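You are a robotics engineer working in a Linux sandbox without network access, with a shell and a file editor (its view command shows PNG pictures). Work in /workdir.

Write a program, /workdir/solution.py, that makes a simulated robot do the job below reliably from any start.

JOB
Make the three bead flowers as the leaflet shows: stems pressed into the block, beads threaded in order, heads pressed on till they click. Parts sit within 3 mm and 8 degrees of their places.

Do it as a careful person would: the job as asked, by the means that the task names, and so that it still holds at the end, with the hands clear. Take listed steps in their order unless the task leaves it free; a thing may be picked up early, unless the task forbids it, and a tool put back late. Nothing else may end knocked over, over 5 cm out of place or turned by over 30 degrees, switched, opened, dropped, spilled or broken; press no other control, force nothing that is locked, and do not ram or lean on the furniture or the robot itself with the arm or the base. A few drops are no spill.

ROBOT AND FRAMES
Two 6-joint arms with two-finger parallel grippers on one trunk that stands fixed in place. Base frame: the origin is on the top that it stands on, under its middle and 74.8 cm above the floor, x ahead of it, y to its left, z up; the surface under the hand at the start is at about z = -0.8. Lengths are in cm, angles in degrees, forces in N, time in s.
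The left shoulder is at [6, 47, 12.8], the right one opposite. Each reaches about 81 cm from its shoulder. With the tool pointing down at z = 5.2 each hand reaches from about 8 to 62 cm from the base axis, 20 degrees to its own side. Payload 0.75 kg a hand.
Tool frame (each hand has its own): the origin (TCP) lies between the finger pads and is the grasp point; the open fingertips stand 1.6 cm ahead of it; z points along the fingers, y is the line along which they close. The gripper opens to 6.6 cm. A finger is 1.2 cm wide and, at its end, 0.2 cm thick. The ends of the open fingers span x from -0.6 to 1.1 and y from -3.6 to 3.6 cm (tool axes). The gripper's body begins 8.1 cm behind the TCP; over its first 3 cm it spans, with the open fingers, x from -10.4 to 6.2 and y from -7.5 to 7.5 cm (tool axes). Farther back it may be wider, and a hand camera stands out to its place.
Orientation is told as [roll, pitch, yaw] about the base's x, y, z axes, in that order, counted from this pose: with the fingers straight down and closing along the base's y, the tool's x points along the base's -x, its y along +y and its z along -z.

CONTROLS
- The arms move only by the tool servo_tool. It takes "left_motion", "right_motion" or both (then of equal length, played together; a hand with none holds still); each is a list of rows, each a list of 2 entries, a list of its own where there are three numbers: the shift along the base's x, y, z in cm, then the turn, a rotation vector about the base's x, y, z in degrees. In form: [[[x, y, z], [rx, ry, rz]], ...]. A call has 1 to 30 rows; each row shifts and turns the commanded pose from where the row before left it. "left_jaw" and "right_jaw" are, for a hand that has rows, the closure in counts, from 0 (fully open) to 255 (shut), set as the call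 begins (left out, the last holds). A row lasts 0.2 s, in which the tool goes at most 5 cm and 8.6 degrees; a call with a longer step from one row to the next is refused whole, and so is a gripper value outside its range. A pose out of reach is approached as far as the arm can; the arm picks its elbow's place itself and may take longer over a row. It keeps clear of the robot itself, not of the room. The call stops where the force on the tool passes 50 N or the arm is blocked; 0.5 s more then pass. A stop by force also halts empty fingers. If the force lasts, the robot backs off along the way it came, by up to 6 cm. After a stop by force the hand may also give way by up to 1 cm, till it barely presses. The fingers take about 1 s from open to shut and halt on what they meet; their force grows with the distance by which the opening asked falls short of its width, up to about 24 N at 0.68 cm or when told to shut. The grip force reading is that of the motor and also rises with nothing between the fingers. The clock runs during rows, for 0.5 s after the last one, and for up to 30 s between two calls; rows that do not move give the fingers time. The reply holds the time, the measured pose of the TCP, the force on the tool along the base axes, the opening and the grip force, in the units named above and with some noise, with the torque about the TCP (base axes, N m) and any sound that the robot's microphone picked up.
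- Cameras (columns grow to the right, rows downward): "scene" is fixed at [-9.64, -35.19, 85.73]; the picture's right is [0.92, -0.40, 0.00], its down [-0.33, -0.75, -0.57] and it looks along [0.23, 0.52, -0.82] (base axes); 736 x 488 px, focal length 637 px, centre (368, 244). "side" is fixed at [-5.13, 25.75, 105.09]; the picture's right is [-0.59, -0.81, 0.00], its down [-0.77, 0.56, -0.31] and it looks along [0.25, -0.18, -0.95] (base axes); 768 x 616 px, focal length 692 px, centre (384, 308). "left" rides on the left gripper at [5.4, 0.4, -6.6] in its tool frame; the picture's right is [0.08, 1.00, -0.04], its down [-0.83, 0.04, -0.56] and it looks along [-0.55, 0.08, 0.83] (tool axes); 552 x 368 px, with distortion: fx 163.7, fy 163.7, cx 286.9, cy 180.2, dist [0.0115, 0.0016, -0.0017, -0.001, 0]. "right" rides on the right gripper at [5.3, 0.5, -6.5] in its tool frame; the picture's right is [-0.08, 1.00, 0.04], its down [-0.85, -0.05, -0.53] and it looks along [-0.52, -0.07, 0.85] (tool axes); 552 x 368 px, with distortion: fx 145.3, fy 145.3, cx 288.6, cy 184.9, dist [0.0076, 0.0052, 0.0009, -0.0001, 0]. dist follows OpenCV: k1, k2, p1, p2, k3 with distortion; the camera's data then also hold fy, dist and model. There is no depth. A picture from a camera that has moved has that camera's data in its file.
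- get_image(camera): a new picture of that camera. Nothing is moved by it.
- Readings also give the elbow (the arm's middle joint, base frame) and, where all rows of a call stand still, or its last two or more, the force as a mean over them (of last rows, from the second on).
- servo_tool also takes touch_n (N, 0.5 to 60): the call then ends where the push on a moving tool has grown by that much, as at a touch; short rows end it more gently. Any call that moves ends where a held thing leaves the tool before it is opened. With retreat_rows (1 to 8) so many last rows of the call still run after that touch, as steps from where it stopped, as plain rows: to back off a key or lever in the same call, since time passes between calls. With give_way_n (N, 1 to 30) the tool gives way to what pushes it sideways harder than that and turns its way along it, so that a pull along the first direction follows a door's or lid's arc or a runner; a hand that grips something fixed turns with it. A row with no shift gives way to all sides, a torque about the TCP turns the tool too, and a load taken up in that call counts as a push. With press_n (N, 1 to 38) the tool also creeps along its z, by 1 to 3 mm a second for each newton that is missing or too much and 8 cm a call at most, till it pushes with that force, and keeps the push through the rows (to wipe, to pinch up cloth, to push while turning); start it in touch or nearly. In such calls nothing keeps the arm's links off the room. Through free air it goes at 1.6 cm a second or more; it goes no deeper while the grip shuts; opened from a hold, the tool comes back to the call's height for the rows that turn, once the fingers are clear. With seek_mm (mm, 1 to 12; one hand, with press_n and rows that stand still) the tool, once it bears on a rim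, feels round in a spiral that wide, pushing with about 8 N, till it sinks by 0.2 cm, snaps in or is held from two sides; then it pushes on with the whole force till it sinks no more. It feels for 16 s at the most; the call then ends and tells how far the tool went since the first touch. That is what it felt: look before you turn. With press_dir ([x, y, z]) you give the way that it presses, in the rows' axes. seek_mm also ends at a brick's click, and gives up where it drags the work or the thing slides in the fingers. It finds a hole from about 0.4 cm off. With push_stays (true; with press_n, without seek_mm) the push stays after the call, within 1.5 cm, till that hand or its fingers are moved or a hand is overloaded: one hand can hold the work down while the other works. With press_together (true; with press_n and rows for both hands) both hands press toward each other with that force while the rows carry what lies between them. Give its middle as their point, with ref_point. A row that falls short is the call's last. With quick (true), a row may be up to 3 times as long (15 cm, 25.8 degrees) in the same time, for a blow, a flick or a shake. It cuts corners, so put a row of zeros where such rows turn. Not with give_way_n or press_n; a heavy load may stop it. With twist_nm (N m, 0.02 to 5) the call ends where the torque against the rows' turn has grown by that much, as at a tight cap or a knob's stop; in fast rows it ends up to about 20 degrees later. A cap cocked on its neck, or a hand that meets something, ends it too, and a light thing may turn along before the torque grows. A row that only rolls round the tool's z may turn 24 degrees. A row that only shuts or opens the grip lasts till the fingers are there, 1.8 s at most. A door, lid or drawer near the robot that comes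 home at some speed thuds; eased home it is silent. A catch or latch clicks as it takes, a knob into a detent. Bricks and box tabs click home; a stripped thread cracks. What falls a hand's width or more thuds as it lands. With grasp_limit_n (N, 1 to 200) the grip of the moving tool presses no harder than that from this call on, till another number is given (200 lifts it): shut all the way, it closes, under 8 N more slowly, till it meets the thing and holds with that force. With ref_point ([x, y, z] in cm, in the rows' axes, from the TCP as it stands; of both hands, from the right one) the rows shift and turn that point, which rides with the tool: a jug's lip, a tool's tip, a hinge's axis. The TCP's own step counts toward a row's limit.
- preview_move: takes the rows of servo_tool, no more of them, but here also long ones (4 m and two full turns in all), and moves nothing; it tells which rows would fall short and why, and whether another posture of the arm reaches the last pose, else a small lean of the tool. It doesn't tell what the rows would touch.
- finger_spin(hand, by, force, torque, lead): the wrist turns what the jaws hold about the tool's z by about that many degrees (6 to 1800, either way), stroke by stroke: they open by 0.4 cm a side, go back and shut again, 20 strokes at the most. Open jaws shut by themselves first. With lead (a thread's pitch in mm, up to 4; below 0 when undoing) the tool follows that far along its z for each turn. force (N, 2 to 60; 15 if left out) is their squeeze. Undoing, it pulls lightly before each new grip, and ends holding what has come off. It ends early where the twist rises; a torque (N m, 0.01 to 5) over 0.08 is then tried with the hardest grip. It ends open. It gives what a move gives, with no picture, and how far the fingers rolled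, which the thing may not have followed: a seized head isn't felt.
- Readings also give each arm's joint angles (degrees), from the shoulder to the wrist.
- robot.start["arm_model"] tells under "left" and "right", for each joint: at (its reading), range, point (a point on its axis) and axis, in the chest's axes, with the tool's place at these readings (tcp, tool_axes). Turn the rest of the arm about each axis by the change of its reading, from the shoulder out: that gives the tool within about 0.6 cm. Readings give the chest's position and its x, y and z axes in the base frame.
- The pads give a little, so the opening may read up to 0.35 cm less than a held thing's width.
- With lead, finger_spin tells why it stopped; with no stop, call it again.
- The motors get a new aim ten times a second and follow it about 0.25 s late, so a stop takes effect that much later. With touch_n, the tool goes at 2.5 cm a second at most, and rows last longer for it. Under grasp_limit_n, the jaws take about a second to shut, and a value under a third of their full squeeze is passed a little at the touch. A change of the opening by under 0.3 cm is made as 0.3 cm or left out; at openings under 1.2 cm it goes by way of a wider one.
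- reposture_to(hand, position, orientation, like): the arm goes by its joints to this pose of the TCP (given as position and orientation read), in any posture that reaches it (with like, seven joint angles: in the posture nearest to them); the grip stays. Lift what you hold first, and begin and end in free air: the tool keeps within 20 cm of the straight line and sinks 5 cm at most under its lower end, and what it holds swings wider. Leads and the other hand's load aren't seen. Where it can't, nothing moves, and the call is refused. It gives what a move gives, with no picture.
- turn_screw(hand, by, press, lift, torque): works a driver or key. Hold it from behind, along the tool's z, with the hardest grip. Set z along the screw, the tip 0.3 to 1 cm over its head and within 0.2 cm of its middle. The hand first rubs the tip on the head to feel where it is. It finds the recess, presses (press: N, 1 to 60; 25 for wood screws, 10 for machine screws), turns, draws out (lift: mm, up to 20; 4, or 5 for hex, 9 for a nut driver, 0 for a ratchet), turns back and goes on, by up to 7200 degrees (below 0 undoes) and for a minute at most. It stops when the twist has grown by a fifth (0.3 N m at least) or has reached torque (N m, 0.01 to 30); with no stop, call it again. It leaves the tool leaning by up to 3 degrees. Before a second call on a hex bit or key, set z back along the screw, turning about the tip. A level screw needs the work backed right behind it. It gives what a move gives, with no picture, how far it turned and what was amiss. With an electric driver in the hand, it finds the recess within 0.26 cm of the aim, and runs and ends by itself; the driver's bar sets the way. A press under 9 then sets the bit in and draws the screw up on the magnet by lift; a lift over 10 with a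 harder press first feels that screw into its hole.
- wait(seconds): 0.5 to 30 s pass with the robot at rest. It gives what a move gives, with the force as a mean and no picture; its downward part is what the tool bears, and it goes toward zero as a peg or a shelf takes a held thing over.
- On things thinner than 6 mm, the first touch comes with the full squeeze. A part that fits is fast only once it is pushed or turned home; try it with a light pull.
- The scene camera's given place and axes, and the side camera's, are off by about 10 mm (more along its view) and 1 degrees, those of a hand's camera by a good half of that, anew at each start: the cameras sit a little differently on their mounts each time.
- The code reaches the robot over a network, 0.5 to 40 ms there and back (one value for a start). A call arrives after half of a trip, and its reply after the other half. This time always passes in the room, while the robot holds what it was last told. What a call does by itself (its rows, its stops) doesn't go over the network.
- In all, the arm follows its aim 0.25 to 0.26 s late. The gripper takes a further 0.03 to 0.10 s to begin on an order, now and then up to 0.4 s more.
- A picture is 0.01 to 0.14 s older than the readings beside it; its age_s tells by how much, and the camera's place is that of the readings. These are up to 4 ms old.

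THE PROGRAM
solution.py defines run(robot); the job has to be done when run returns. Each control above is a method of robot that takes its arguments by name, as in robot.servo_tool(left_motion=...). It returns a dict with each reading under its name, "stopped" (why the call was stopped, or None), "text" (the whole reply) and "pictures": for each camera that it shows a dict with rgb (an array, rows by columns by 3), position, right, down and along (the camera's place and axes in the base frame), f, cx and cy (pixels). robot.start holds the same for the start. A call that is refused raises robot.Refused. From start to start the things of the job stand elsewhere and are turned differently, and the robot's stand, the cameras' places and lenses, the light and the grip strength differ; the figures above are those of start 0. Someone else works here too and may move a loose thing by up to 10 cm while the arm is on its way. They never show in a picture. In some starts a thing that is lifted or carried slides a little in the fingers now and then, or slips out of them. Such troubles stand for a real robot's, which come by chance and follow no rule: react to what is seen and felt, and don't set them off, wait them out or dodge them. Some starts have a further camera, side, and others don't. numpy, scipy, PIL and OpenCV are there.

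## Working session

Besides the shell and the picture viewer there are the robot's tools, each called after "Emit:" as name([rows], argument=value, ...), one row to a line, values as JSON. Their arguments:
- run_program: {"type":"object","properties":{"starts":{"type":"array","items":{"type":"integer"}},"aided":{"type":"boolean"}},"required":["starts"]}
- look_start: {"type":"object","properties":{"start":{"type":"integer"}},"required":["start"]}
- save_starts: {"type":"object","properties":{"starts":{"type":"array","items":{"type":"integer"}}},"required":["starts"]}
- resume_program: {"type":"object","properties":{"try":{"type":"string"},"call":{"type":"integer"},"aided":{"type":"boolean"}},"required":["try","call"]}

Start 0 reads:
time: 0.0
left_position: [37.23, 18.96, 21.04]
left_orientation: [0.9, 1.0, -0.3]
left_ft_force: [0.6, -0.7, -0.8]
left_wrist_torque: [-0.02, -0.03, 0.03]
left_finger_gap: 6.6
left_grasp_force: 0.1
left_joint angles: [41.9, 12.7, 0.0, 76.8, 0.0, 91.8, 41.6]
left_elbow: [15.2, 38.69, 40.8]
right_position: [32.76, -12.76, 20.99]
right_orientation: [-0.9, 0.9, 0.5]
right_ft_force: [-0.3, 0.0, -0.4]
right_wrist_torque: [-0.02, 0.02, -0.01]
right_finger_gap: 6.6
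right_grasp_force: 0.0
right_joint angles: [51.9, 15.8, 0.0, 72.4, 0.2, 93.0, 51.4]
right_elbow: [14.59, -36.1, 40.0]
chest position: [0.01, -0.0, 12.8]
chest axes: [[1.0, -0.0002, 0.0], [0.0002, 1.0, 0.0], [0.0, 0.0, 1.0]]
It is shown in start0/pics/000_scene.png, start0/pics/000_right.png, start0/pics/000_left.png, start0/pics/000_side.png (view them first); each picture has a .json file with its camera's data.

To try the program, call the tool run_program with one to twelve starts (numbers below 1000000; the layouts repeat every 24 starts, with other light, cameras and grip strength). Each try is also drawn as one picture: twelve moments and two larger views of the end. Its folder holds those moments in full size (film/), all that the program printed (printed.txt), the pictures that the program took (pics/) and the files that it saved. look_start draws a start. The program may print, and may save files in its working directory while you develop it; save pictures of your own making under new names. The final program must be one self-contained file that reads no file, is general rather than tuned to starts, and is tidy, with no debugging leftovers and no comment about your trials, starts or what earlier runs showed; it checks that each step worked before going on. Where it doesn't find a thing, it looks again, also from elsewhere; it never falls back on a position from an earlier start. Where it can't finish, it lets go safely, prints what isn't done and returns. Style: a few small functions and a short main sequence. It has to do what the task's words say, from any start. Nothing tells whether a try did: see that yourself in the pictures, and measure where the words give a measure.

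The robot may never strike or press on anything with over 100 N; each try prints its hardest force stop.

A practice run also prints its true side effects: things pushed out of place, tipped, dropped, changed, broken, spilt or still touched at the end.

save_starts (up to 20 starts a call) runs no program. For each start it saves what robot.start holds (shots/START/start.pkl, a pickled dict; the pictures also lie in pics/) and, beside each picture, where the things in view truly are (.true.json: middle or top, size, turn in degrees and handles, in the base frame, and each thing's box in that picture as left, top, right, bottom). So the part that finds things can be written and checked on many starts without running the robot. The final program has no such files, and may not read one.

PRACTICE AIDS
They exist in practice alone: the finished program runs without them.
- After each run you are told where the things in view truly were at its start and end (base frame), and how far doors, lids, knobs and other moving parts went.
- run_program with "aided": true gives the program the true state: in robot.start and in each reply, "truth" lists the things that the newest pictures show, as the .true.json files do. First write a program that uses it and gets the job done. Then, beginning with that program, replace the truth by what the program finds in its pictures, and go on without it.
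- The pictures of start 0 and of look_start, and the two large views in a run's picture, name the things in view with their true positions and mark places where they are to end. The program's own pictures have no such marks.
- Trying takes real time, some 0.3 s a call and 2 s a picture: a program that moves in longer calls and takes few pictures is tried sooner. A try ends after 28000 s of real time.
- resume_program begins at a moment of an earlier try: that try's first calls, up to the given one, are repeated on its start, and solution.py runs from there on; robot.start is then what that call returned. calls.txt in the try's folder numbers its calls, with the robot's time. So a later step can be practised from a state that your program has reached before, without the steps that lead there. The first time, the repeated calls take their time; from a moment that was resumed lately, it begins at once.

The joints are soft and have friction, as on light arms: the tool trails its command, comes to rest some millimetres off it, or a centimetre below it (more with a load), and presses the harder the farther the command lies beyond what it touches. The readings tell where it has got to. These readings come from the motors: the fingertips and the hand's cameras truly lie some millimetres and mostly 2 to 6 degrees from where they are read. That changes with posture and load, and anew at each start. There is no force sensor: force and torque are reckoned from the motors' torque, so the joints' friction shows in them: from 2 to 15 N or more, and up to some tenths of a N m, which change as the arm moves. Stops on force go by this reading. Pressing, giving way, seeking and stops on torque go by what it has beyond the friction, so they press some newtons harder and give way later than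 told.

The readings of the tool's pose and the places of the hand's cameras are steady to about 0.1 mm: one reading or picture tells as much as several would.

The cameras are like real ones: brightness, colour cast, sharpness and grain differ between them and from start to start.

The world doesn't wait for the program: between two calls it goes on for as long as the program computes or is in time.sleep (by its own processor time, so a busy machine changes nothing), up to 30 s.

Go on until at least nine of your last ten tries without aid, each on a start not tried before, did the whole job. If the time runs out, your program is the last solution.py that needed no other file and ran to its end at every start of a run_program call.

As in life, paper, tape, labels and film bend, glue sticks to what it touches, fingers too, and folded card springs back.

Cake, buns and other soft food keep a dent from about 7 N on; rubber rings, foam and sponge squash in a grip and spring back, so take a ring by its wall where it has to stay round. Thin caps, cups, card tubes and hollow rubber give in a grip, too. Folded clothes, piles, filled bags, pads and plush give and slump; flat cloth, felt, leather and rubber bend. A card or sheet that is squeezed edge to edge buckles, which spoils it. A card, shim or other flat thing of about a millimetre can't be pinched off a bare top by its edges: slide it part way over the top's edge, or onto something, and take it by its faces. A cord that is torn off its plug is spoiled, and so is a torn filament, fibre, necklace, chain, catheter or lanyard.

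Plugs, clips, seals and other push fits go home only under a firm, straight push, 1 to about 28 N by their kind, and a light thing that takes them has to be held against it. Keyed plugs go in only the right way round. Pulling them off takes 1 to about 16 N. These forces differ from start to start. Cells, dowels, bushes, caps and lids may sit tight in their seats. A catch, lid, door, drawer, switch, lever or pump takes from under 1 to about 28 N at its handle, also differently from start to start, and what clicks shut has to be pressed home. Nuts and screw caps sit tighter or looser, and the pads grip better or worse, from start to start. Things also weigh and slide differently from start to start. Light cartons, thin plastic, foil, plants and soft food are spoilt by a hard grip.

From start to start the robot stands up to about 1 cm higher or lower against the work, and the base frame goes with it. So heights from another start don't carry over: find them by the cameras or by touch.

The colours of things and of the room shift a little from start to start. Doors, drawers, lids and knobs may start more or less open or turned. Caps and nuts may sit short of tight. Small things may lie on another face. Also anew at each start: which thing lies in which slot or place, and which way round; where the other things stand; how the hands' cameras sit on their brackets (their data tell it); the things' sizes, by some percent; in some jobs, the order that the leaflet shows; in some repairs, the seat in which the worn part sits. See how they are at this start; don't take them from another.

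```bash
cd /workdir; ls -laR . | head -50; cat start0/pics/*.json; nproc; free -g; python3 -V
```

```text
.:
total 16
drwxr-xr-x  4 agent agent 4096 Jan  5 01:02 .
drwxr-xr-x 22 root  root  4096 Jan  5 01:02 ..
drwxr-xr-x  2 agent agent 4096 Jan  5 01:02 pics
drwxr-xr-x  3 agent agent 4096 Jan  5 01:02 start0

./pics:
total 8
drwxr-xr-x 2 agent agent 4096 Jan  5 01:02 .
drwxr-xr-x 4 agent agent 4096 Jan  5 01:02 ..

./start0:
total 12
drwxr-xr-x 3 agent agent 4096 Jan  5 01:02 .
drwxr-xr-x 4 agent agent 4096 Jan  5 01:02 ..
drwxr-xr-x 2 agent agent 4096 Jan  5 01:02 pics

./start0/pics:
total 1996
drwxr-xr-x 2 agent agent   4096 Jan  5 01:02 .
drwxr-xr-x 3 agent agent   4096 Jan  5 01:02 ..
-rw-r--r-- 1 agent agent    273 Jan  1  1970 000_left.json
-rw-r--r-- 1 agent agent 295749 Jan  1  1970 000_left.png
-rw-r--r-- 1 agent agent    273 Jan  1  1970 000_right.json
-rw-r--r-- 1 agent agent 294524 Jan  1  1970 000_right.png
-rw-r--r-- 1 agent agent    196 Jan  1  1970 000_scene.json
-rw-r--r-- 1 agent agent 624266 Jan  1  1970 000_scene.png
-rw-r--r-- 1 agent agent    197 Jan  1  1970 000_side.json
-rw-r--r-- 1 agent agent 797150 Jan  1  1970 000_side.png
{"position": [31.86, 19.28, 27.74], "right": [-0.0712, 0.9957, 0.0601], "down": [0.8392, 0.0272, 0.5431], "along": [0.5391, 0.0891, -0.8375], "f": 163.7, "cx": 286.9, "cy": 180.2, "fy": 163.7, "dist": [0.0115, 0.0016, -0.0017, -0.001, 0], "model": "radial", "age_s": 0.039}{"position": [27.53, -12.3, 27.61], "right": [0.0707, 0.996, -0.0535], "down": [0.8566, -0.0332, 0.515], "along": [0.5112, -0.0823, -0.8555], "f": 145.3, "cx": 288.6, "cy": 184.9, "fy": 145.3, "dist": [0.0076, 0.0052, 0.0009, -0.0001, 0], "model": "radial", "age_s": 0.041}{"position": [-9.64, -35.19, 85.73], "right": [0.9151, -0.4031, 0.0], "down": [-0.3309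, -0.7512, -0.5711], "along": [0.2303, 0.5227, -0.8209], "f": 636.8, "cx": 368.0, "cy": 244.0, "age_s": 0.033}{"position": [-5.13, 25.75, 105.09], "right": [-0.5903, -0.8072, 0.0], "down": [-0.7668, 0.5607, -0.3125], "along": [0.2522, -0.1844, -0.9499], "f": 691.5, "cx": 384.0, "cy": 308.0, "age_s": 0.054}2
               total        used        free      shared  buff/cache   available
Mem:               3           0           3           0           0           3
Swap:              0           0           0
Python 3.13.15
```

View /workdir/start0/pics/000_scene.png

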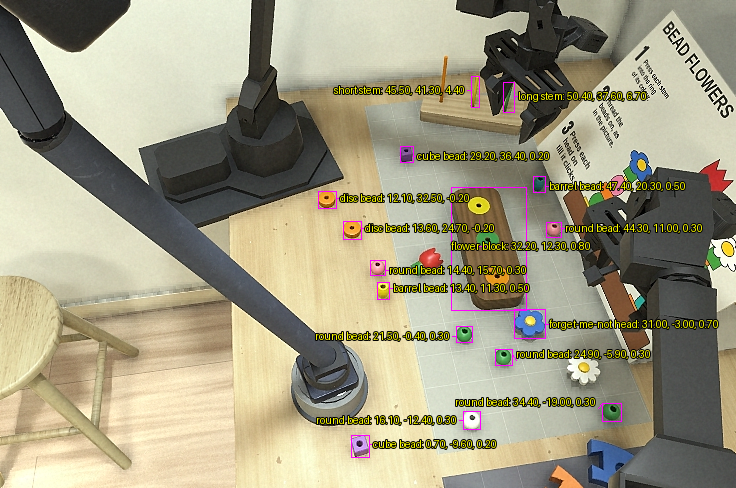

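View /workdir/start0/pics/000_right.png

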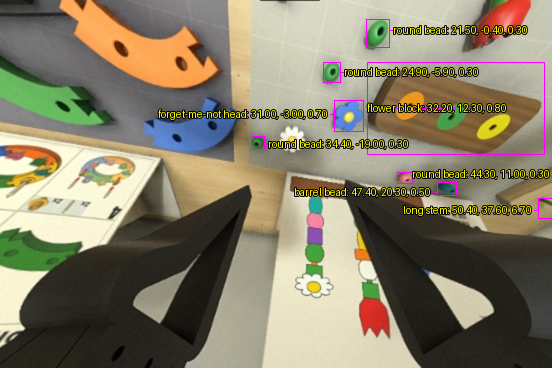

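View /workdir/start0/pics/000_left.png

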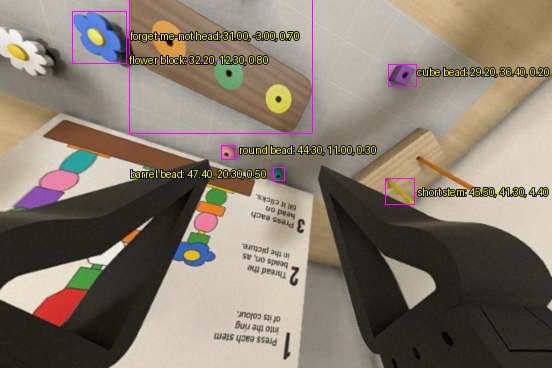

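View /workdir/start0/pics/000_side.png

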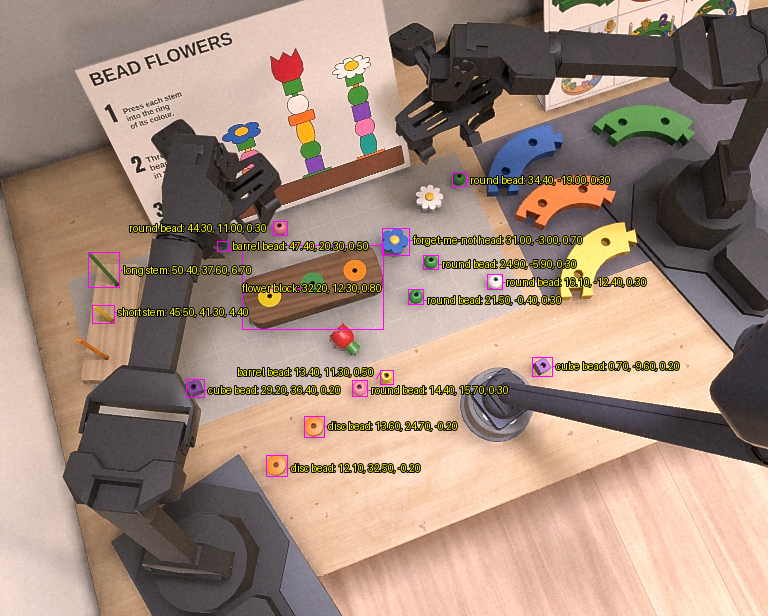

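Emit:
save_starts(starts=[0,1,2,3,4,5,6,7,8,9,10,11])

```text
shots/0: start.pkl, pics/000_scene.true.json, pics/000_right.true.json, pics/000_left.true.json, pics/000_side.true.json
shots/1: start.pkl, pics/000_scene.true.json, pics/000_right.true.json, pics/000_left.true.json, pics/000_side.true.json
shots/2: start.pkl, pics/000_scene.true.json, pics/000_right.true.json, pics/000_left.true.json, pics/000_side.true.json
shots/3: start.pkl, pics/000_scene.true.json, pics/000_right.true.json, pics/000_left.true.json, pics/000_side.true.json
shots/4: start.pkl, pics/000_scene.true.json, pics/000_right.true.json, pics/000_left.true.json, pics/000_side.true.json
shots/5: start.pkl, pics/000_scene.true.json, pics/000_right.true.json, pics/000_left.true.json, pics/000_side.true.json
shots/6: start.pkl, pics/000_scene.true.json, pics/000_right.true.json, pics/000_left.true.json, pics/000_side.true.json
shots/7: start.pkl, pics/000_scene.true.json, pics/000_right.true.json, pics/000_left.true.json, pics/000_side.true.json
shots/8: start.pkl, pics/000_scene.true.json, pics/000_right.true.json, pics/000_left.true.json, pics/000_side.true.json
shots/9: start.pkl, pics/000_scene.true.json, pics/000_right.true.json, pics/000_left.true.json, pics/000_side.true.json
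shots/10: start.pkl, pics/000_scene.true.json, pics/000_right.true.json, pics/000_left.true.json, pics/000_side.true.json
shots/11: start.pkl, pics/000_scene.true.json, pics/000_right.true.json, pics/000_left.true.json, pics/000_side.true.json
```

```bash
cd /workdir; ls -la shots/0 shots/0/pics; for c in scene side left right; do echo $c; cat shots/0/pics/000_$c.true.json; echo; done; python3 -c "
import pickle
s=pickle.load(open('shots/0/start.pkl','rb'))
for k,v in s.items():
    if k=='pictures':
        for c,p in v.items(): print(c,{a:(b if a!='rgb' else b.shape) for a,b in p.items()})
    else: print(k,':',v)
"
```

```text
shots/0:
total 3648
drwxr-xr-x  3 agent agent    4096 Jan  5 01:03 .
drwxr-xr-x 14 agent agent    4096 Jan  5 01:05 ..
drwxr-xr-x  2 agent agent    4096 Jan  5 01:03 pics
-rw-r--r--  1 agent agent 3720823 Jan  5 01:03 start.pkl

shots/0/pics:
total 2036
drwxr-xr-x 2 agent agent   4096 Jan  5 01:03 .
drwxr-xr-x 3 agent agent   4096 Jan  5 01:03 ..
-rw-r--r-- 1 agent agent    273 Jan  1  1970 000_left.json
-rw-r--r-- 1 agent agent 301173 Jan  1  1970 000_left.png
-rw-r--r-- 1 agent agent   2290 Jan  1  1970 000_left.true.json
-rw-r--r-- 1 agent agent    273 Jan  1  1970 000_right.json
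-rw-r--r-- 1 agent agent 296837 Jan  1  1970 000_right.png
-rw-r--r-- 1 agent agent   2348 Jan  1  1970 000_right.true.json
-rw-r--r-- 1 agent agent    196 Jan  1  1970 000_scene.json
-rw-r--r-- 1 agent agent 619795 Jan  1  1970 000_scene.png
-rw-r--r-- 1 agent agent   2583 Jan  1  1970 000_scene.true.json
-rw-r--r-- 1 agent agent    197 Jan  1  1970 000_side.json
-rw-r--r-- 1 agent agent 815348 Jan  1  1970 000_side.png
-rw-r--r-- 1 agent agent   2583 Jan  1  1970 000_side.true.json
scene
{"time_s": 0.0, "things": [{"name": "flower block", "centre": [32.2, 12.3, 0.8], "size": [22.2, 8.1, 3.2], "yaw": -107.0, "tilt": 0, "foot_top_z": [-0.8, 2.5], "box": [451, 187, 526, 310]}, {"name": "round bead", "centre": [21.5, -0.4, 0.3], "size": [2.5, 2.5, 2.1], "yaw": 167.0, "tilt": 0, "foot_top_z": [-0.8, 1.3], "box": [456, 326, 472, 342]}, {"name": "disc bead", "centre": [13.6, 24.7, -0.2], "size": [3.0, 3.0, 1.2], "yaw": -56.0, "tilt": 0, "foot_top_z": [-0.8, 0.4], "box": [343, 221, 361, 239]}, {"name": "round bead", "centre": [44.3, 11.0, 0.3], "size": [2.5, 2.5, 2.1], "yaw": 152.0, "tilt": 0, "foot_top_z": [-0.8, 1.3], "box": [546, 222, 561, 237]}, {"name": "cube bead", "centre": [0.7, -9.6, 0.2], "size": [2.0, 2.0, 2.0], "yaw": -97.0, "tilt": 0, "foot_top_z": [-0.8, 1.2], "box": [351, 435, 369, 457]}, {"name": "round bead", "centre": [24.9, -5.9, 0.3], "size": [2.5, 2.5, 2.1], "yaw": -177.0, "tilt": 0, "foot_top_z": [-0.8, 1.3], "box": [495, 349, 512, 365]}, {"name": "barrel bead", "centre": [13.4, 11.3, 0.5], "size": [2.0, 2.0, 2.6], "yaw": -71.0, "tilt": 0, "foot_top_z": [-0.8, 1.9], "box": [377, 282, 389, 299]}, {"name": "disc bead", "centre": [12.1, 32.5, -0.2], "size": [3.0, 3.0, 1.2], "yaw": -151.0, "tilt": 0, "foot_top_z": [-0.8, 0.4], "box": [318, 191, 336, 208]}, {"name":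 "round bead", "centre": [16.1, -12.4, 0.3], "size": [2.5, 2.5, 2.1], "yaw": 88.0, "tilt": 0, "foot_top_z": [-0.8, 1.3], "box": [463, 411, 480, 429]}, {"name": "barrel bead", "centre": [47.4, 20.3, 0.5], "size": [2.0, 2.0, 2.6], "yaw": -8.0, "tilt": 0, "foot_top_z": [-0.8, 1.9], "box": [533, 176, 545, 192]}, {"name": "round bead", "centre": [14.4, 15.7, 0.3], "size": [2.5, 2.5, 2.1], "yaw": 86.0, "tilt": 0, "foot_top_z": [-0.8, 1.3], "box": [370, 260, 385, 275]}, {"name": "cube bead", "centre": [29.2, 36.4, 0.2], "size": [2.0, 2.0, 2.0], "yaw": 78.0, "tilt": 0, "foot_top_z": [-0.8, 1.2], "box": [400, 146, 413, 162]}, {"name": "round bead", "centre": [34.4, -19.0, 0.3], "size": [2.5, 2.5, 2.1], "yaw": -108.0, "tilt": 0, "foot_top_z": [-0.8, 1.3], "box": [602, 403, 621, 421]}, {"name": "short stem", "centre": [45.5, 41.3, 4.4], "size": [0.6, 0.6, 9.1], "yaw": -24.0, "tilt": 0, "foot_top_z": [-0.2, 9.0], "box": [471, 76, 479, 107]}, {"name": "forget-me-not head", "centre": [31.0, -3.0, 0.7], "size": [4.5, 4.5, 2.9], "yaw": -91.0, "tilt": 0, "foot_top_z": [-0.8, 2.2], "box": [514, 309, 545, 338]}, {"name": "long stem", "centre": [50.4, 37.6, 6.7], "size": [0.6, 0.6, 13.8], "yaw": -126.0, "tilt": 2, "foot_top_z": [-0.2, 13.6], "box": [503, 82, 514, 112]}]}
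side
{"time_s": 0.0, "things": [{"name": "flower block", "centre": [32.2, 12.3, 0.8], "size": [22.2, 8.1, 3.2], "yaw": -107.0, "tilt": 0, "foot_top_z": [-0.8, 2.5], "box": [242, 245, 383, 329]}, {"name": "round bead", "centre": [21.5, -0.4, 0.3], "size": [2.5, 2.5, 2.1], "yaw": 167.0, "tilt": 0, "foot_top_z": [-0.8, 1.3], "box": [408, 289, 423, 304]}, {"name": "disc bead", "centre": [13.6, 24.7, -0.2], "size": [3.0, 3.0, 1.2], "yaw": -56.0, "tilt": 0, "foot_top_z": [-0.8, 0.4], "box": [304, 416, 324, 437]}, {"name": "round bead", "centre": [44.3, 11.0, 0.3], "size": [2.5, 2.5, 2.1], "yaw": 152.0, "tilt": 0, "foot_top_z": [-0.8, 1.3], "box": [273, 221, 287, 235]}, {"name": "cube bead", "centre": [0.7, -9.6, 0.2], "size": [2.0, 2.0, 2.0], "yaw": -97.0, "tilt": 0, "foot_top_z": [-0.8, 1.2], "box": [532, 357, 552, 376]}, {"name": "round bead", "centre": [24.9, -5.9, 0.3], "size": [2.5, 2.5, 2.1], "yaw": -177.0, "tilt": 0, "foot_top_z": [-0.8, 1.3], "box": [423, 255, 438, 269]}, {"name": "barrel bead", "centre": [13.4, 11.3, 0.5], "size": [2.0, 2.0, 2.6], "yaw": -71.0, "tilt": 0, "foot_top_z": [-0.8, 1.9], "box": [380, 370, 393, 384]}, {"name": "disc bead", "centre": [12.1, 32.5, -0.2], "size": [3.0, 3.0, 1.2], "yaw": -151.0, "tilt": 0, "foot_top_z": [-0.8, 0.4], "box": [266, 455, 287, 476]}, {"name": "round bead", "centre": [16.1, -12.4, 0.3], "size": [2.5, 2.5, 2.1], "yaw": 88.0, "tilt": 0, "foot_top_z": [-0.8, 1.3], "box": [487, 274, 502, 289]}, {"name": "barrel bead", "centre": [47.4, 20.3, 0.5], "size": [2.0, 2.0, 2.6], "yaw": -8.0, "tilt": 0, "foot_top_z": [-0.8, 1.9], "box": [217, 241, 228, 251]}, {"name": "round bead", "centre": [14.4, 15.7, 0.3], "size": [2.5, 2.5, 2.1], "yaw": 86.0, "tilt": 0, "foot_top_z": [-0.8, 1.3], "box": [352, 380, 367, 396]}, {"name": "cube bead",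 "centre": [29.2, 36.4, 0.2], "size": [2.0, 2.0, 2.0], "yaw": 78.0, "tilt": 0, "foot_top_z": [-0.8, 1.2], "box": [186, 379, 204, 397]}, {"name": "round bead", "centre": [34.4, -19.0, 0.3], "size": [2.5, 2.5, 2.1], "yaw": -108.0, "tilt": 0, "foot_top_z": [-0.8, 1.3], "box": [452, 172, 466, 186]}, {"name": "short stem", "centre": [45.5, 41.3, 4.4], "size": [0.6, 0.6, 9.1], "yaw": -24.0, "tilt": 0, "foot_top_z": [-0.2, 9.0], "box": [92, 305, 114, 323]}, {"name": "forget-me-not head", "centre": [31.0, -3.0, 0.7], "size": [4.5, 4.5, 2.9], "yaw": -91.0, "tilt": 0, "foot_top_z": [-0.8, 2.2], "box": [382, 228, 409, 255]}, {"name": "long stem", "centre": [50.4, 37.6, 6.7], "size": [0.6, 0.6, 13.8], "yaw": -126.0, "tilt": 2, "foot_top_z": [-0.2, 13.6], "box": [88, 252, 119, 287]}]}
left
{"time_s": 0.0, "things": [{"name": "flower block", "centre": [32.2, 12.3, 0.8], "size": [22.2, 8.1, 3.2], "yaw": -107.0, "tilt": 0, "foot_top_z": [-0.8, 2.5], "box": [129, -14, 312, 133]}, {"name": "round bead", "centre": [21.5, -0.4, 0.3], "size": [2.5, 2.5, 2.1], "yaw": 167.0, "tilt": 0, "foot_top_z": [-0.8, 1.3]}, {"name": "disc bead", "centre": [13.6, 24.7, -0.2], "size": [3.0, 3.0, 1.2], "yaw": -56.0, "tilt": 0, "foot_top_z": [-0.8, 0.4]}, {"name": "round bead", "centre": [44.3, 11.0, 0.3], "size": [2.5, 2.5, 2.1], "yaw": 152.0, "tilt": 0, "foot_top_z": [-0.8, 1.3], "box": [221, 145, 235, 159]}, {"name": "cube bead", "centre": [0.7, -9.6, 0.2], "size": [2.0, 2.0, 2.0], "yaw": -97.0, "tilt": 0, "foot_top_z": [-0.8, 1.2]}, {"name": "round bead", "centre": [24.9, -5.9, 0.3], "size": [2.5, 2.5, 2.1], "yaw": -177.0, "tilt": 0, "foot_top_z": [-0.8, 1.3]}, {"name": "barrel bead", "centre": [13.4, 11.3, 0.5], "size": [2.0, 2.0, 2.6], "yaw": -71.0, "tilt": 0, "foot_top_z": [-0.8, 1.9]}, {"name": "disc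 bead", "centre": [12.1, 32.5, -0.2], "size": [3.0, 3.0, 1.2], "yaw": -151.0, "tilt": 0, "foot_top_z": [-0.8, 0.4]}, {"name": "round bead", "centre": [16.1, -12.4, 0.3], "size": [2.5, 2.5, 2.1], "yaw": 88.0, "tilt": 0, "foot_top_z": [-0.8, 1.3]}, {"name": "barrel bead", "centre": [47.4, 20.3, 0.5], "size": [2.0, 2.0, 2.6], "yaw": -8.0, "tilt": 0, "foot_top_z": [-0.8, 1.9], "box": [273, 167, 284, 180]}, {"name": "round bead", "centre": [14.4, 15.7, 0.3], "size": [2.5, 2.5, 2.1], "yaw": 86.0, "tilt": 0, "foot_top_z": [-0.8, 1.3]}, {"name": "cube bead", "centre": [29.2, 36.4, 0.2], "size": [2.0, 2.0, 2.0], "yaw": 78.0, "tilt": 0, "foot_top_z": [-0.8, 1.2], "box": [388, 64, 416, 86]}, {"name": "round bead", "centre": [34.4, -19.0, 0.3], "size": [2.5, 2.5, 2.1], "yaw": -108.0, "tilt": 0, "foot_top_z": [-0.8, 1.3]}, {"name": "short stem", "centre": [45.5, 41.3, 4.4], "size": [0.6, 0.6, 9.1], "yaw": -24.0, "tilt": 0, "foot_top_z": [-0.2, 9.0], "box": [385, 178, 414, 204]}, {"name": "forget-me-not head", "centre": [31.0, -3.0, 0.7], "size": [4.5, 4.5, 2.9], "yaw": -91.0, "tilt": 0, "foot_top_z": [-0.8, 2.2], "box": [72, 11, 126, 63]}, {"name": "long stem", "centre": [50.4, 37.6, 6.7], "size": [0.6, 0.6, 13.8], "yaw": -126.0, "tilt": 2, "foot_top_z": [-0.2, 13.6]}]}
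right
{"time_s": 0.0, "things": [{"name": "flower block", "centre": [32.2, 12.3, 0.8], "size": [22.2, 8.1, 3.2], "yaw": -107.0, "tilt": 0, "foot_top_z": [-0.8, 2.5], "box": [367, 62, 544, 154]}, {"name": "round bead", "centre": [21.5, -0.4, 0.3], "size": [2.5, 2.5, 2.1], "yaw": 167.0, "tilt": 0, "foot_top_z": [-0.8, 1.3], "box": [366, 19, 389, 47]}, {"name": "disc bead", "centre": [13.6, 24.7, -0.2], "size": [3.0, 3.0, 1.2], "yaw": -56.0, "tilt": 0, "foot_top_z": [-0.8, 0.4]}, {"name": "round bead", "centre": [44.3, 11.0, 0.3], "size": [2.5, 2.5, 2.1], "yaw": 152.0, "tilt": 0, "foot_top_z": [-0.8, 1.3], "box": [397, 172, 412, 183]}, {"name": "cube bead", "centre": [0.7, -9.6, 0.2], "size": [2.0, 2.0, 2.0], "yaw": -97.0, "tilt": 0, "foot_top_z": [-0.8, 1.2]}, {"name": "round bead", "centre": [24.9, -5.9, 0.3], "size": [2.5, 2.5, 2.1], "yaw": -177.0, "tilt": 0, "foot_top_z": [-0.8, 1.3], "box": [323, 62, 340, 82]}, {"name": "barrel bead", "centre": [13.4, 11.3, 0.5], "size": [2.0, 2.0, 2.6], "yaw": -71.0, "tilt": 0, "foot_top_z": [-0.8, 1.9]}, {"name": "disc bead", "centre": [12.1, 32.5, -0.2], "size": [3.0, 3.0, 1.2], "yaw": -151.0, "tilt": 0, "foot_top_z": [-0.8, 0.4]}, {"name": "round bead", "centre": [16.1, -12.4, 0.3], "size": [2.5, 2.5, 2.1], "yaw": 88.0, "tilt": 0, "foot_top_z": [-0.8, 1.3]}, {"name": "barrel bead", "centre": [47.4, 20.3, 0.5], "size": [2.0, 2.0, 2.6], "yaw": -8.0, "tilt": 0, "foot_top_z": [-0.8, 1.9], "box": [437, 182, 456, 195]}, {"name": "round bead", "centre": [14.4, 15.7, 0.3], "size": [2.5, 2.5, 2.1], "yaw": 86.0, "tilt": 0, "foot_top_z": [-0.8, 1.3]}, {"name": "cube bead", "centre": [29.2, 36.4, 0.2], "size": [2.0, 2.0, 2.0], "yaw": 78.0, "tilt": 0, "foot_top_z": [-0.8, 1.2]}, {"name": "round bead", "centre": [34.4, -19.0, 0.3], "size": [2.5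, 2.5, 2.1], "yaw": -108.0, "tilt": 0, "foot_top_z": [-0.8, 1.3], "box": [251, 136, 264, 149]}, {"name": "short stem", "centre": [45.5, 41.3, 4.4], "size": [0.6, 0.6, 9.1], "yaw": -24.0, "tilt": 0, "foot_top_z": [-0.2, 9.0]}, {"name": "forget-me-not head", "centre": [31.0, -3.0, 0.7], "size": [4.5, 4.5, 2.9], "yaw": -91.0, "tilt": 0, "foot_top_z": [-0.8, 2.2], "box": [334, 100, 363, 131]}, {"name": "long stem", "centre": [50.4, 37.6, 6.7], "size": [0.6, 0.6, 13.8], "yaw": -126.0, "tilt": 2, "foot_top_z": [-0.2, 13.6], "box": [538, 198, 580, 218]}]}
stopped : None
text : time: 0.0
left_position: [37.23, 18.96, 21.04]
left_orientation: [0.9, 1.0, -0.3]
left_ft_force: [0.6, -0.7, -0.8]
left_wrist_torque: [-0.02, -0.03, 0.03]
left_finger_gap: 6.6
left_grasp_force: 0.1
left_joint angles: [41.9, 12.7, 0.0, 76.8, 0.0, 91.8, 41.6]
left_elbow: [15.2, 38.69, 40.8]
right_position: [32.76, -12.76, 20.99]
right_orientation: [-0.9, 0.9, 0.5]
right_ft_force: [-0.3, 0.0, -0.4]
right_wrist_torque: [-0.02, 0.02, -0.01]
right_finger_gap: 6.6
right_grasp_force: 0.0
right_joint angles: [51.9, 15.8, 0.0, 72.4, 0.2, 93.0, 51.4]
right_elbow: [14.59, -36.1, 40.0]
chest position: [0.01, -0.0, 12.8]
chest axes: [[1.0, -0.0002, 0.0], [0.0002, 1.0, 0.0], [0.0, 0.0, 1.0]]
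time : 0.0
left_position : [37.23, 18.96, 21.04]
left_orientation : [0.9, 1.0, -0.3]
left_ft_force : [0.6, -0.7, -0.8]
left_wrist_torque : [-0.02, -0.03, 0.03]
left_finger_gap : 6.6
left_grasp_force : 0.1
left_joint angles : [41.9, 12.7, 0.0, 76.8, 0.0, 91.8, 41.6]
left_elbow : [15.2, 38.69, 40.8]
right_position : [32.76, -12.76, 20.99]
right_orientation : [-0.9, 0.9, 0.5]
right_ft_force : [-0.3, 0.0, -0.4]
right_wrist_torque : [-0.02, 0.02, -0.01]
right_finger_gap : 6.6
right_grasp_force : 0.0
right_joint angles : [51.9, 15.8, 0.0, 72.4, 0.2, 93.0, 51.4]
right_elbow : [14.59, -36.1, 40.0]
chest position : [0.01, -0.0, 12.8]
chest axes : [[1.0, -0.0002, 0.0], [0.0002, 1.0, 0.0], [0.0, 0.0, 1.0]]
scene {'position': array([ -9.64, -35.19,  85.73]), 'right': array([ 0.9151, -0.4031,  0.    ]), 'down': array([-0.3309, -0.7512, -0.5711]), 'along': array([ 0.2303,  0.5227, -0.8209]), 'f': 636.8, 'cx': 368.0, 'cy': 244.0, 'age_s': 0.033, 'rgb': (488, 736, 3)}
right {'position': array([ 27.53, -12.3 ,  27.61]), 'right': array([ 0.0707,  0.996 , -0.0535]), 'down': array([ 0.8566, -0.0332,  0.515 ]), 'along': array([ 0.5112, -0.0823, -0.8555]), 'f': 145.3, 'cx': 288.6, 'cy': 184.9, 'fy': 145.3, 'dist': array([ 0.0076,  0.0052,  0.0009, -0.0001,  0.    ]), 'model': 'radial', 'age_s': 0.041, 'rgb': (368, 552, 3)}
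left {'position': array([31.86, 19.28, 27.74]), 'right': array([-0.0712,  0.9957,  0.0601]), 'down': array([0.8392, 0.0272, 0.5431]), 'along': array([ 0.5391,  0.0891, -0.8375]), 'f': 163.7, 'cx': 286.9, 'cy': 180.2, 'fy': 163.7, 'dist': array([ 0.0115,  0.0016, -0.0017, -0.001 ,  0.    ]), 'model': 'radial', 'age_s': 0.039, 'rgb': (368, 552, 3)}
side {'position': array([ -5.13,  25.75, 105.09]), 'right': array([-0.5903, -0.8072,  0.    ]), 'down': array([-0.7668,  0.5607, -0.3125]), 'along': array([ 0.2522, -0.1844, -0.9499]), 'f': 691.5, 'cx': 384.0, 'cy': 308.0, 'age_s': 0.054, 'rgb': (616, 768, 3)}
arm_model : {'left': {'at': [41.92, 12.73, 0.0, 76.78, 0.02, 91.85, 41.58], 'range': [[-175.0, 175.0], [-104.0, 70.0], [0.0, 0.0], [2.0, 178.0], [-175.0, 175.0], [-105.0, 126.0], [-175.0, 175.0]], 'point': [[6.0, 47.0, -4.8], [6.0, 47.0, 0.0], [6.0, 47.0, 0.0], [15.24, 38.7, 27.95], [30.12, 25.34, 28.12], [37.56, 18.66, 28.21], [37.37, 18.82, 17.74]], 'axis': [[0.0, 0.0, -1.0], [0.6681, 0.744, 0.0], [0.0, 0.0, 0.0], [0.6681, 0.744, 0.0], [-0.744, 0.6681, -0.0085], [0.6682, 0.744, -0.0003], [0.0178, -0.0156, 0.9997]], 'slides': [False, False, False, False, False, False, False], 'tcp': [37.21, 18.97, 8.24], 'tool_axes': [[-0.9998, 0.0051, 0.0171], [0.0054, 0.9999, 0.0155], [-0.017, 0.0156, -0.9997]]}, 'right': {'at': [51.9, 15.83, 0.0, 72.41, 0.2, 93.05, 51.38], 'range': [[-175.0, 175.0], [-104.0, 70.0], [0.0, 0.0], [2.0, 178.0], [-175.0, 175.0], [-105.0, 126.0], [-175.0, 175.0]], 'point': [[6.0, -47.0, -4.8], [6.0, -47.0, 0.0], [6.0, -47.0, 0.0], [14.58, -36.05, 27.24], [26.92, -20.32, 27.86], [33.08, -12.45, 28.17], [32.91, -12.61, 17.69]], 'axis': [[0.0, 0.0, 1.0], [-0.787, 0.617, 0.0], [0.0, 0.0, 0.0], [-0.787, 0.617, 0.0], [0.6167, 0.7866, 0.0308], [-0.787, 0.6169, 0.0035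], [-0.0166, -0.0154, -0.9997]], 'slides': [False, False, False, False, False, False, False], 'tcp': [32.76, -12.76, 8.2], 'tool_axes': [[-0.9998, -0.0084, 0.0159], [-0.0087, 0.9998, -0.0153], [-0.0158, -0.0154, -0.9998]]}}
```

Emit:
save_starts(starts=[12,13,14,15,16,17,18,19,20,21,22,23])

```text
shots/12: start.pkl, pics/000_scene.true.json, pics/000_right.true.json, pics/000_left.true.json, pics/000_side.true.json
shots/13: start.pkl, pics/000_scene.true.json, pics/000_right.true.json, pics/000_left.true.json, pics/000_side.true.json
shots/14: start.pkl, pics/000_scene.true.json, pics/000_right.true.json, pics/000_left.true.json, pics/000_side.true.json
shots/15: start.pkl, pics/000_scene.true.json, pics/000_right.true.json, pics/000_left.true.json, pics/000_side.true.json
shots/16: start.pkl, pics/000_scene.true.json, pics/000_right.true.json, pics/000_left.true.json, pics/000_side.true.json
shots/17: start.pkl, pics/000_scene.true.json, pics/000_right.true.json, pics/000_left.true.json, pics/000_side.true.json
shots/18: start.pkl, pics/000_scene.true.json, pics/000_right.true.json, pics/000_left.true.json, pics/000_side.true.json
shots/19: start.pkl, pics/000_scene.true.json, pics/000_right.true.json, pics/000_left.true.json, pics/000_side.true.json
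shots/20: start.pkl, pics/000_scene.true.json, pics/000_right.true.json, pics/000_left.true.json, pics/000_side.true.json
shots/21: start.pkl, pics/000_scene.true.json, pics/000_right.true.json, pics/000_left.true.json, pics/000_side.true.json
shots/22: start.pkl, pics/000_scene.true.json, pics/000_right.true.json, pics/000_left.true.json, pics/000_side.true.json
shots/23: start.pkl, pics/000_scene.true.json, pics/000_right.true.json, pics/000_left.true.json, pics/000_side.true.json
```

```bash
cd /workdir; mkdir -p tmp; cat > mont.py <<'E'
import sys,cv2,numpy as np
def mont(files,out,cols=3,scale=1.0,label=True):
    ims=[cv2.imread(f) if isinstance(f,str) else f for f in files]
    ims=[cv2.resize(i,None,fx=scale,fy=scale,interpolation=cv2.INTER_AREA if scale<1 else cv2.INTER_CUBIC) for i in ims]
    h=max(i.shape[0] for i in ims);w=max(i.shape[1] for i in ims)
    rows=(len(ims)+cols-1)//cols
    M=np.zeros((rows*h,cols*w,3),np.uint8)
    for k,i in enumerate(ims):
        M[k//cols*h:k//cols*h+i.shape[0],k%cols*w:k%cols*w+i.shape[1]]=i
        if label and isinstance(files[k],str): cv2.putText(M,files[k][-28:],(k%cols*w+3,k//cols*h+14),0,0.45,(0,0,255),1)
    cv2.imwrite(out,M)
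if __name__=='__main__':
    mont(sys.argv[4:],sys.argv[1],int(sys.argv[2]),float(sys.argv[3]))
E
python3 mont.py tmp/a.png 3 0.85 shots/{1,2,3,4,5,6,7,8,9}/pics/000_scene.png
python3 mont.py tmp/b.png 3 0.8 shots/{1,2,3,4,5,6}/pics/000_side.png
for i in $(seq 0 23); do cat shots/$i/pics/000_scene.json; echo; done | cut -c1-190 | head -8;  for i in $(seq 0 23); do cat shots/$i/pics/000_side.json; echo; done | cut -c1-190 | head -8; for i in $(seq 0 5); do cat shots/$i/pics/000_left.json; echo; done
```

```text
{"position": [-9.64, -35.19, 85.73], "right": [0.9151, -0.4031, 0.0], "down": [-0.3309, -0.7512, -0.5711], "along": [0.2303, 0.5227, -0.8209], "f": 636.8, "cx": 368.0, "cy": 244.0, "age_s": 
{"position": [45.85, -43.52, 77.78], "right": [0.9429, 0.3332, 0.0], "down": [0.2626, -0.7431, -0.6155], "along": [-0.2051, 0.5803, -0.7881], "f": 627.4, "cx": 368.0, "cy": 244.0, "age_s": 0
{"position": [-11.26, -27.49, 88.69], "right": [0.6845, -0.729, 0.0], "down": [-0.6333, -0.5947, -0.4953], "along": [0.3611, 0.3391, -0.8687], "f": 543.8, "cx": 368.0, "cy": 244.0, "age_s": 
{"position": [-9.7, -56.29, 88.35], "right": [0.8127, -0.5827, 0.0], "down": [-0.4186, -0.5838, -0.6957], "along": [0.4054, 0.5654, -0.7183], "f": 642.1, "cx": 368.0, "cy": 244.0, "age_s": 0
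{"position": [-15.36, -57.78, 81.73], "right": [0.7445, -0.6677, 0.0], "down": [-0.408, -0.455, -0.7915], "along": [0.5285, 0.5893, -0.6111], "f": 657.0, "cx": 368.0, "cy": 244.0, "age_s": 0
{"position": [-10.5, -52.12, 89.09], "right": [0.9048, -0.4258, 0.0], "down": [-0.313, -0.6651, -0.678], "along": [0.2887, 0.6134, -0.7351], "f": 669.0, "cx": 368.0, "cy": 244.0, "age_s": 0.
{"position": [-8.63, -18.8, 85.26], "right": [0.6433, -0.7656, 0.0], "down": [-0.6501, -0.5462, -0.5282], "along": [0.4044, 0.3398, -0.8491], "f": 587.0, "cx": 368.0, "cy": 244.0, "age_s": 0
{"position": [-34.29, -77.31, 80.36], "right": [0.7756, -0.6313, 0.0], "down": [-0.3386, -0.4159, -0.844], "along": [0.5328, 0.6546, -0.5363], "f": 670.4, "cx": 368.0, "cy": 244.0, "age_s": 
{"position": [-5.13, 25.75, 105.09], "right": [-0.5903, -0.8072, 0.0], "down": [-0.7668, 0.5607, -0.3125], "along": [0.2522, -0.1844, -0.9499], "f": 691.5, "cx": 384.0, "cy": 308.0, "age_s":
{"position": [-35.18, -36.03, 46.29], "right": [0.6201, -0.7845, 0.0], "down": [-0.2929, -0.2315, -0.9277], "along": [0.7278, 0.5752, -0.3734], "f": 846.2, "cx": 384.0, "cy": 308.0, "age_s":
{"position": [-14.9, 24.52, 134.28], "right": [-0.2915, -0.9566, 0.0], "down": [-0.9165, 0.2793, -0.2865], "along": [0.274, -0.0835, -0.9581], "f": 846.2, "cx": 384.0, "cy": 308.0, "age_s": 
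{"position": [1.65, 27.72, 114.81], "right": [-0.1793, -0.9838, 0.0], "down": [-0.9563, 0.1743, -0.2346], "along": [0.2308, -0.0421, -0.9721], "f": 795.7, "cx": 384.0, "cy": 308.0, "age_s": 
{"position": [-3.2, 0.33, 113.02], "right": [0.0314, -0.9995, 0.0], "down": [-0.9408, -0.0296, -0.3378], "along": [0.3376, 0.0106, -0.9412], "f": 651.8, "cx": 384.0, "cy": 308.0, "age_s": 0.
{"position": [-8.49, -23.08, 144.1], "right": [0.8097, -0.5869, 0.0], "down": [-0.5461, -0.7534, -0.3663], "along": [0.215, 0.2966, -0.9305], "f": 846.2, "cx": 384.0, "cy": 308.0, "age_s": 0
{"position": [-6.93, 20.68, 134.21], "right": [0.0083, -1.0, 0.0], "down": [-0.9567, -0.008, -0.2909], "along": [0.2909, 0.0024, -0.9567], "f": 846.2, "cx": 384.0, "cy": 308.0, "age_s": 0.03
{"position": [-79.85, -141.33, 124.25], "right": [0.7828, -0.6222, 0.0], "down": [-0.32, -0.4025, -0.8577], "along": [0.5337, 0.6714, -0.5142], "f": 846.2, "cx": 384.0, "cy": 308.0, "age_s":
{"position": [31.86, 19.28, 27.74], "right": [-0.0712, 0.9957, 0.0601], "down": [0.8392, 0.0272, 0.5431], "along": [0.5391, 0.0891, -0.8375], "f": 163.7, "cx": 286.9, "cy": 180.2, "fy": 163.7, "dist": [0.0115, 0.0016, -0.0017, -0.001, 0], "model": "radial", "age_s": 0.039}
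{"position": [27.96, 25.6, 30.14], "right": [-0.1104, 0.9938, -0.0046], "down": [0.7811, 0.0897, 0.6178], "along": [0.6145, 0.0646, -0.7862], "f": 212.8, "cx": 265.7, "cy": 184.4, "fy": 213.1, "dist": [0.052, -0.0257, 0.0013, -0.0006, 0], "model": "radial", "age_s": 0.05}
{"position": [24.15, 19.72, 38.09], "right": [0.0226, 0.9993, 0.0286], "down": [0.8701, -0.0338, 0.4917], "along": [0.4924, 0.0138, -0.8703], "f": 163.8, "cx": 277.8, "cy": 182.9, "fy": 163.4, "dist": [0.0134, -0.0031, 0.0002, 0.0003, 0], "model": "radial", "age_s": 0.044}
{"position": [27.44, 37.36, 35.53], "right": [-0.1499, 0.9887, 0.0113], "down": [0.7776, 0.1108, 0.619], "along": [0.6106, 0.1015, -0.7854], "f": 225.6, "cx": 286.3, "cy": 185.8, "fy": 225.1, "dist": [0.0528, -0.0306, -0.0011, 0.0004, 0], "model": "radial", "age_s": 0.042}
{"position": [30.27, 36.95, 32.81], "right": [-0.0705, 0.9975, -0.0127], "down": [0.8579, 0.0672, 0.5094], "along": [0.5089, 0.0251, -0.8605], "f": 224.4, "cx": 268.6, "cy": 182.5, "fy": 223.7, "dist": [0.0143, -0.0196, -0.0009, 0.001, 0], "model": "radial", "age_s": 0.013}
{"position": [26.24, 47.8, 38.73], "right": [-0.1493, 0.9888, -0.0076], "down": [0.8594, 0.1336, 0.4935], "along": [0.4889, 0.0671, -0.8697], "f": 182.6, "cx": 292.1, "cy": 173.7, "fy": 182.2, "dist": [0.0267, -0.0077, 0.0009, -0.0001, 0], "model": "radial", "age_s": 0.02}
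```

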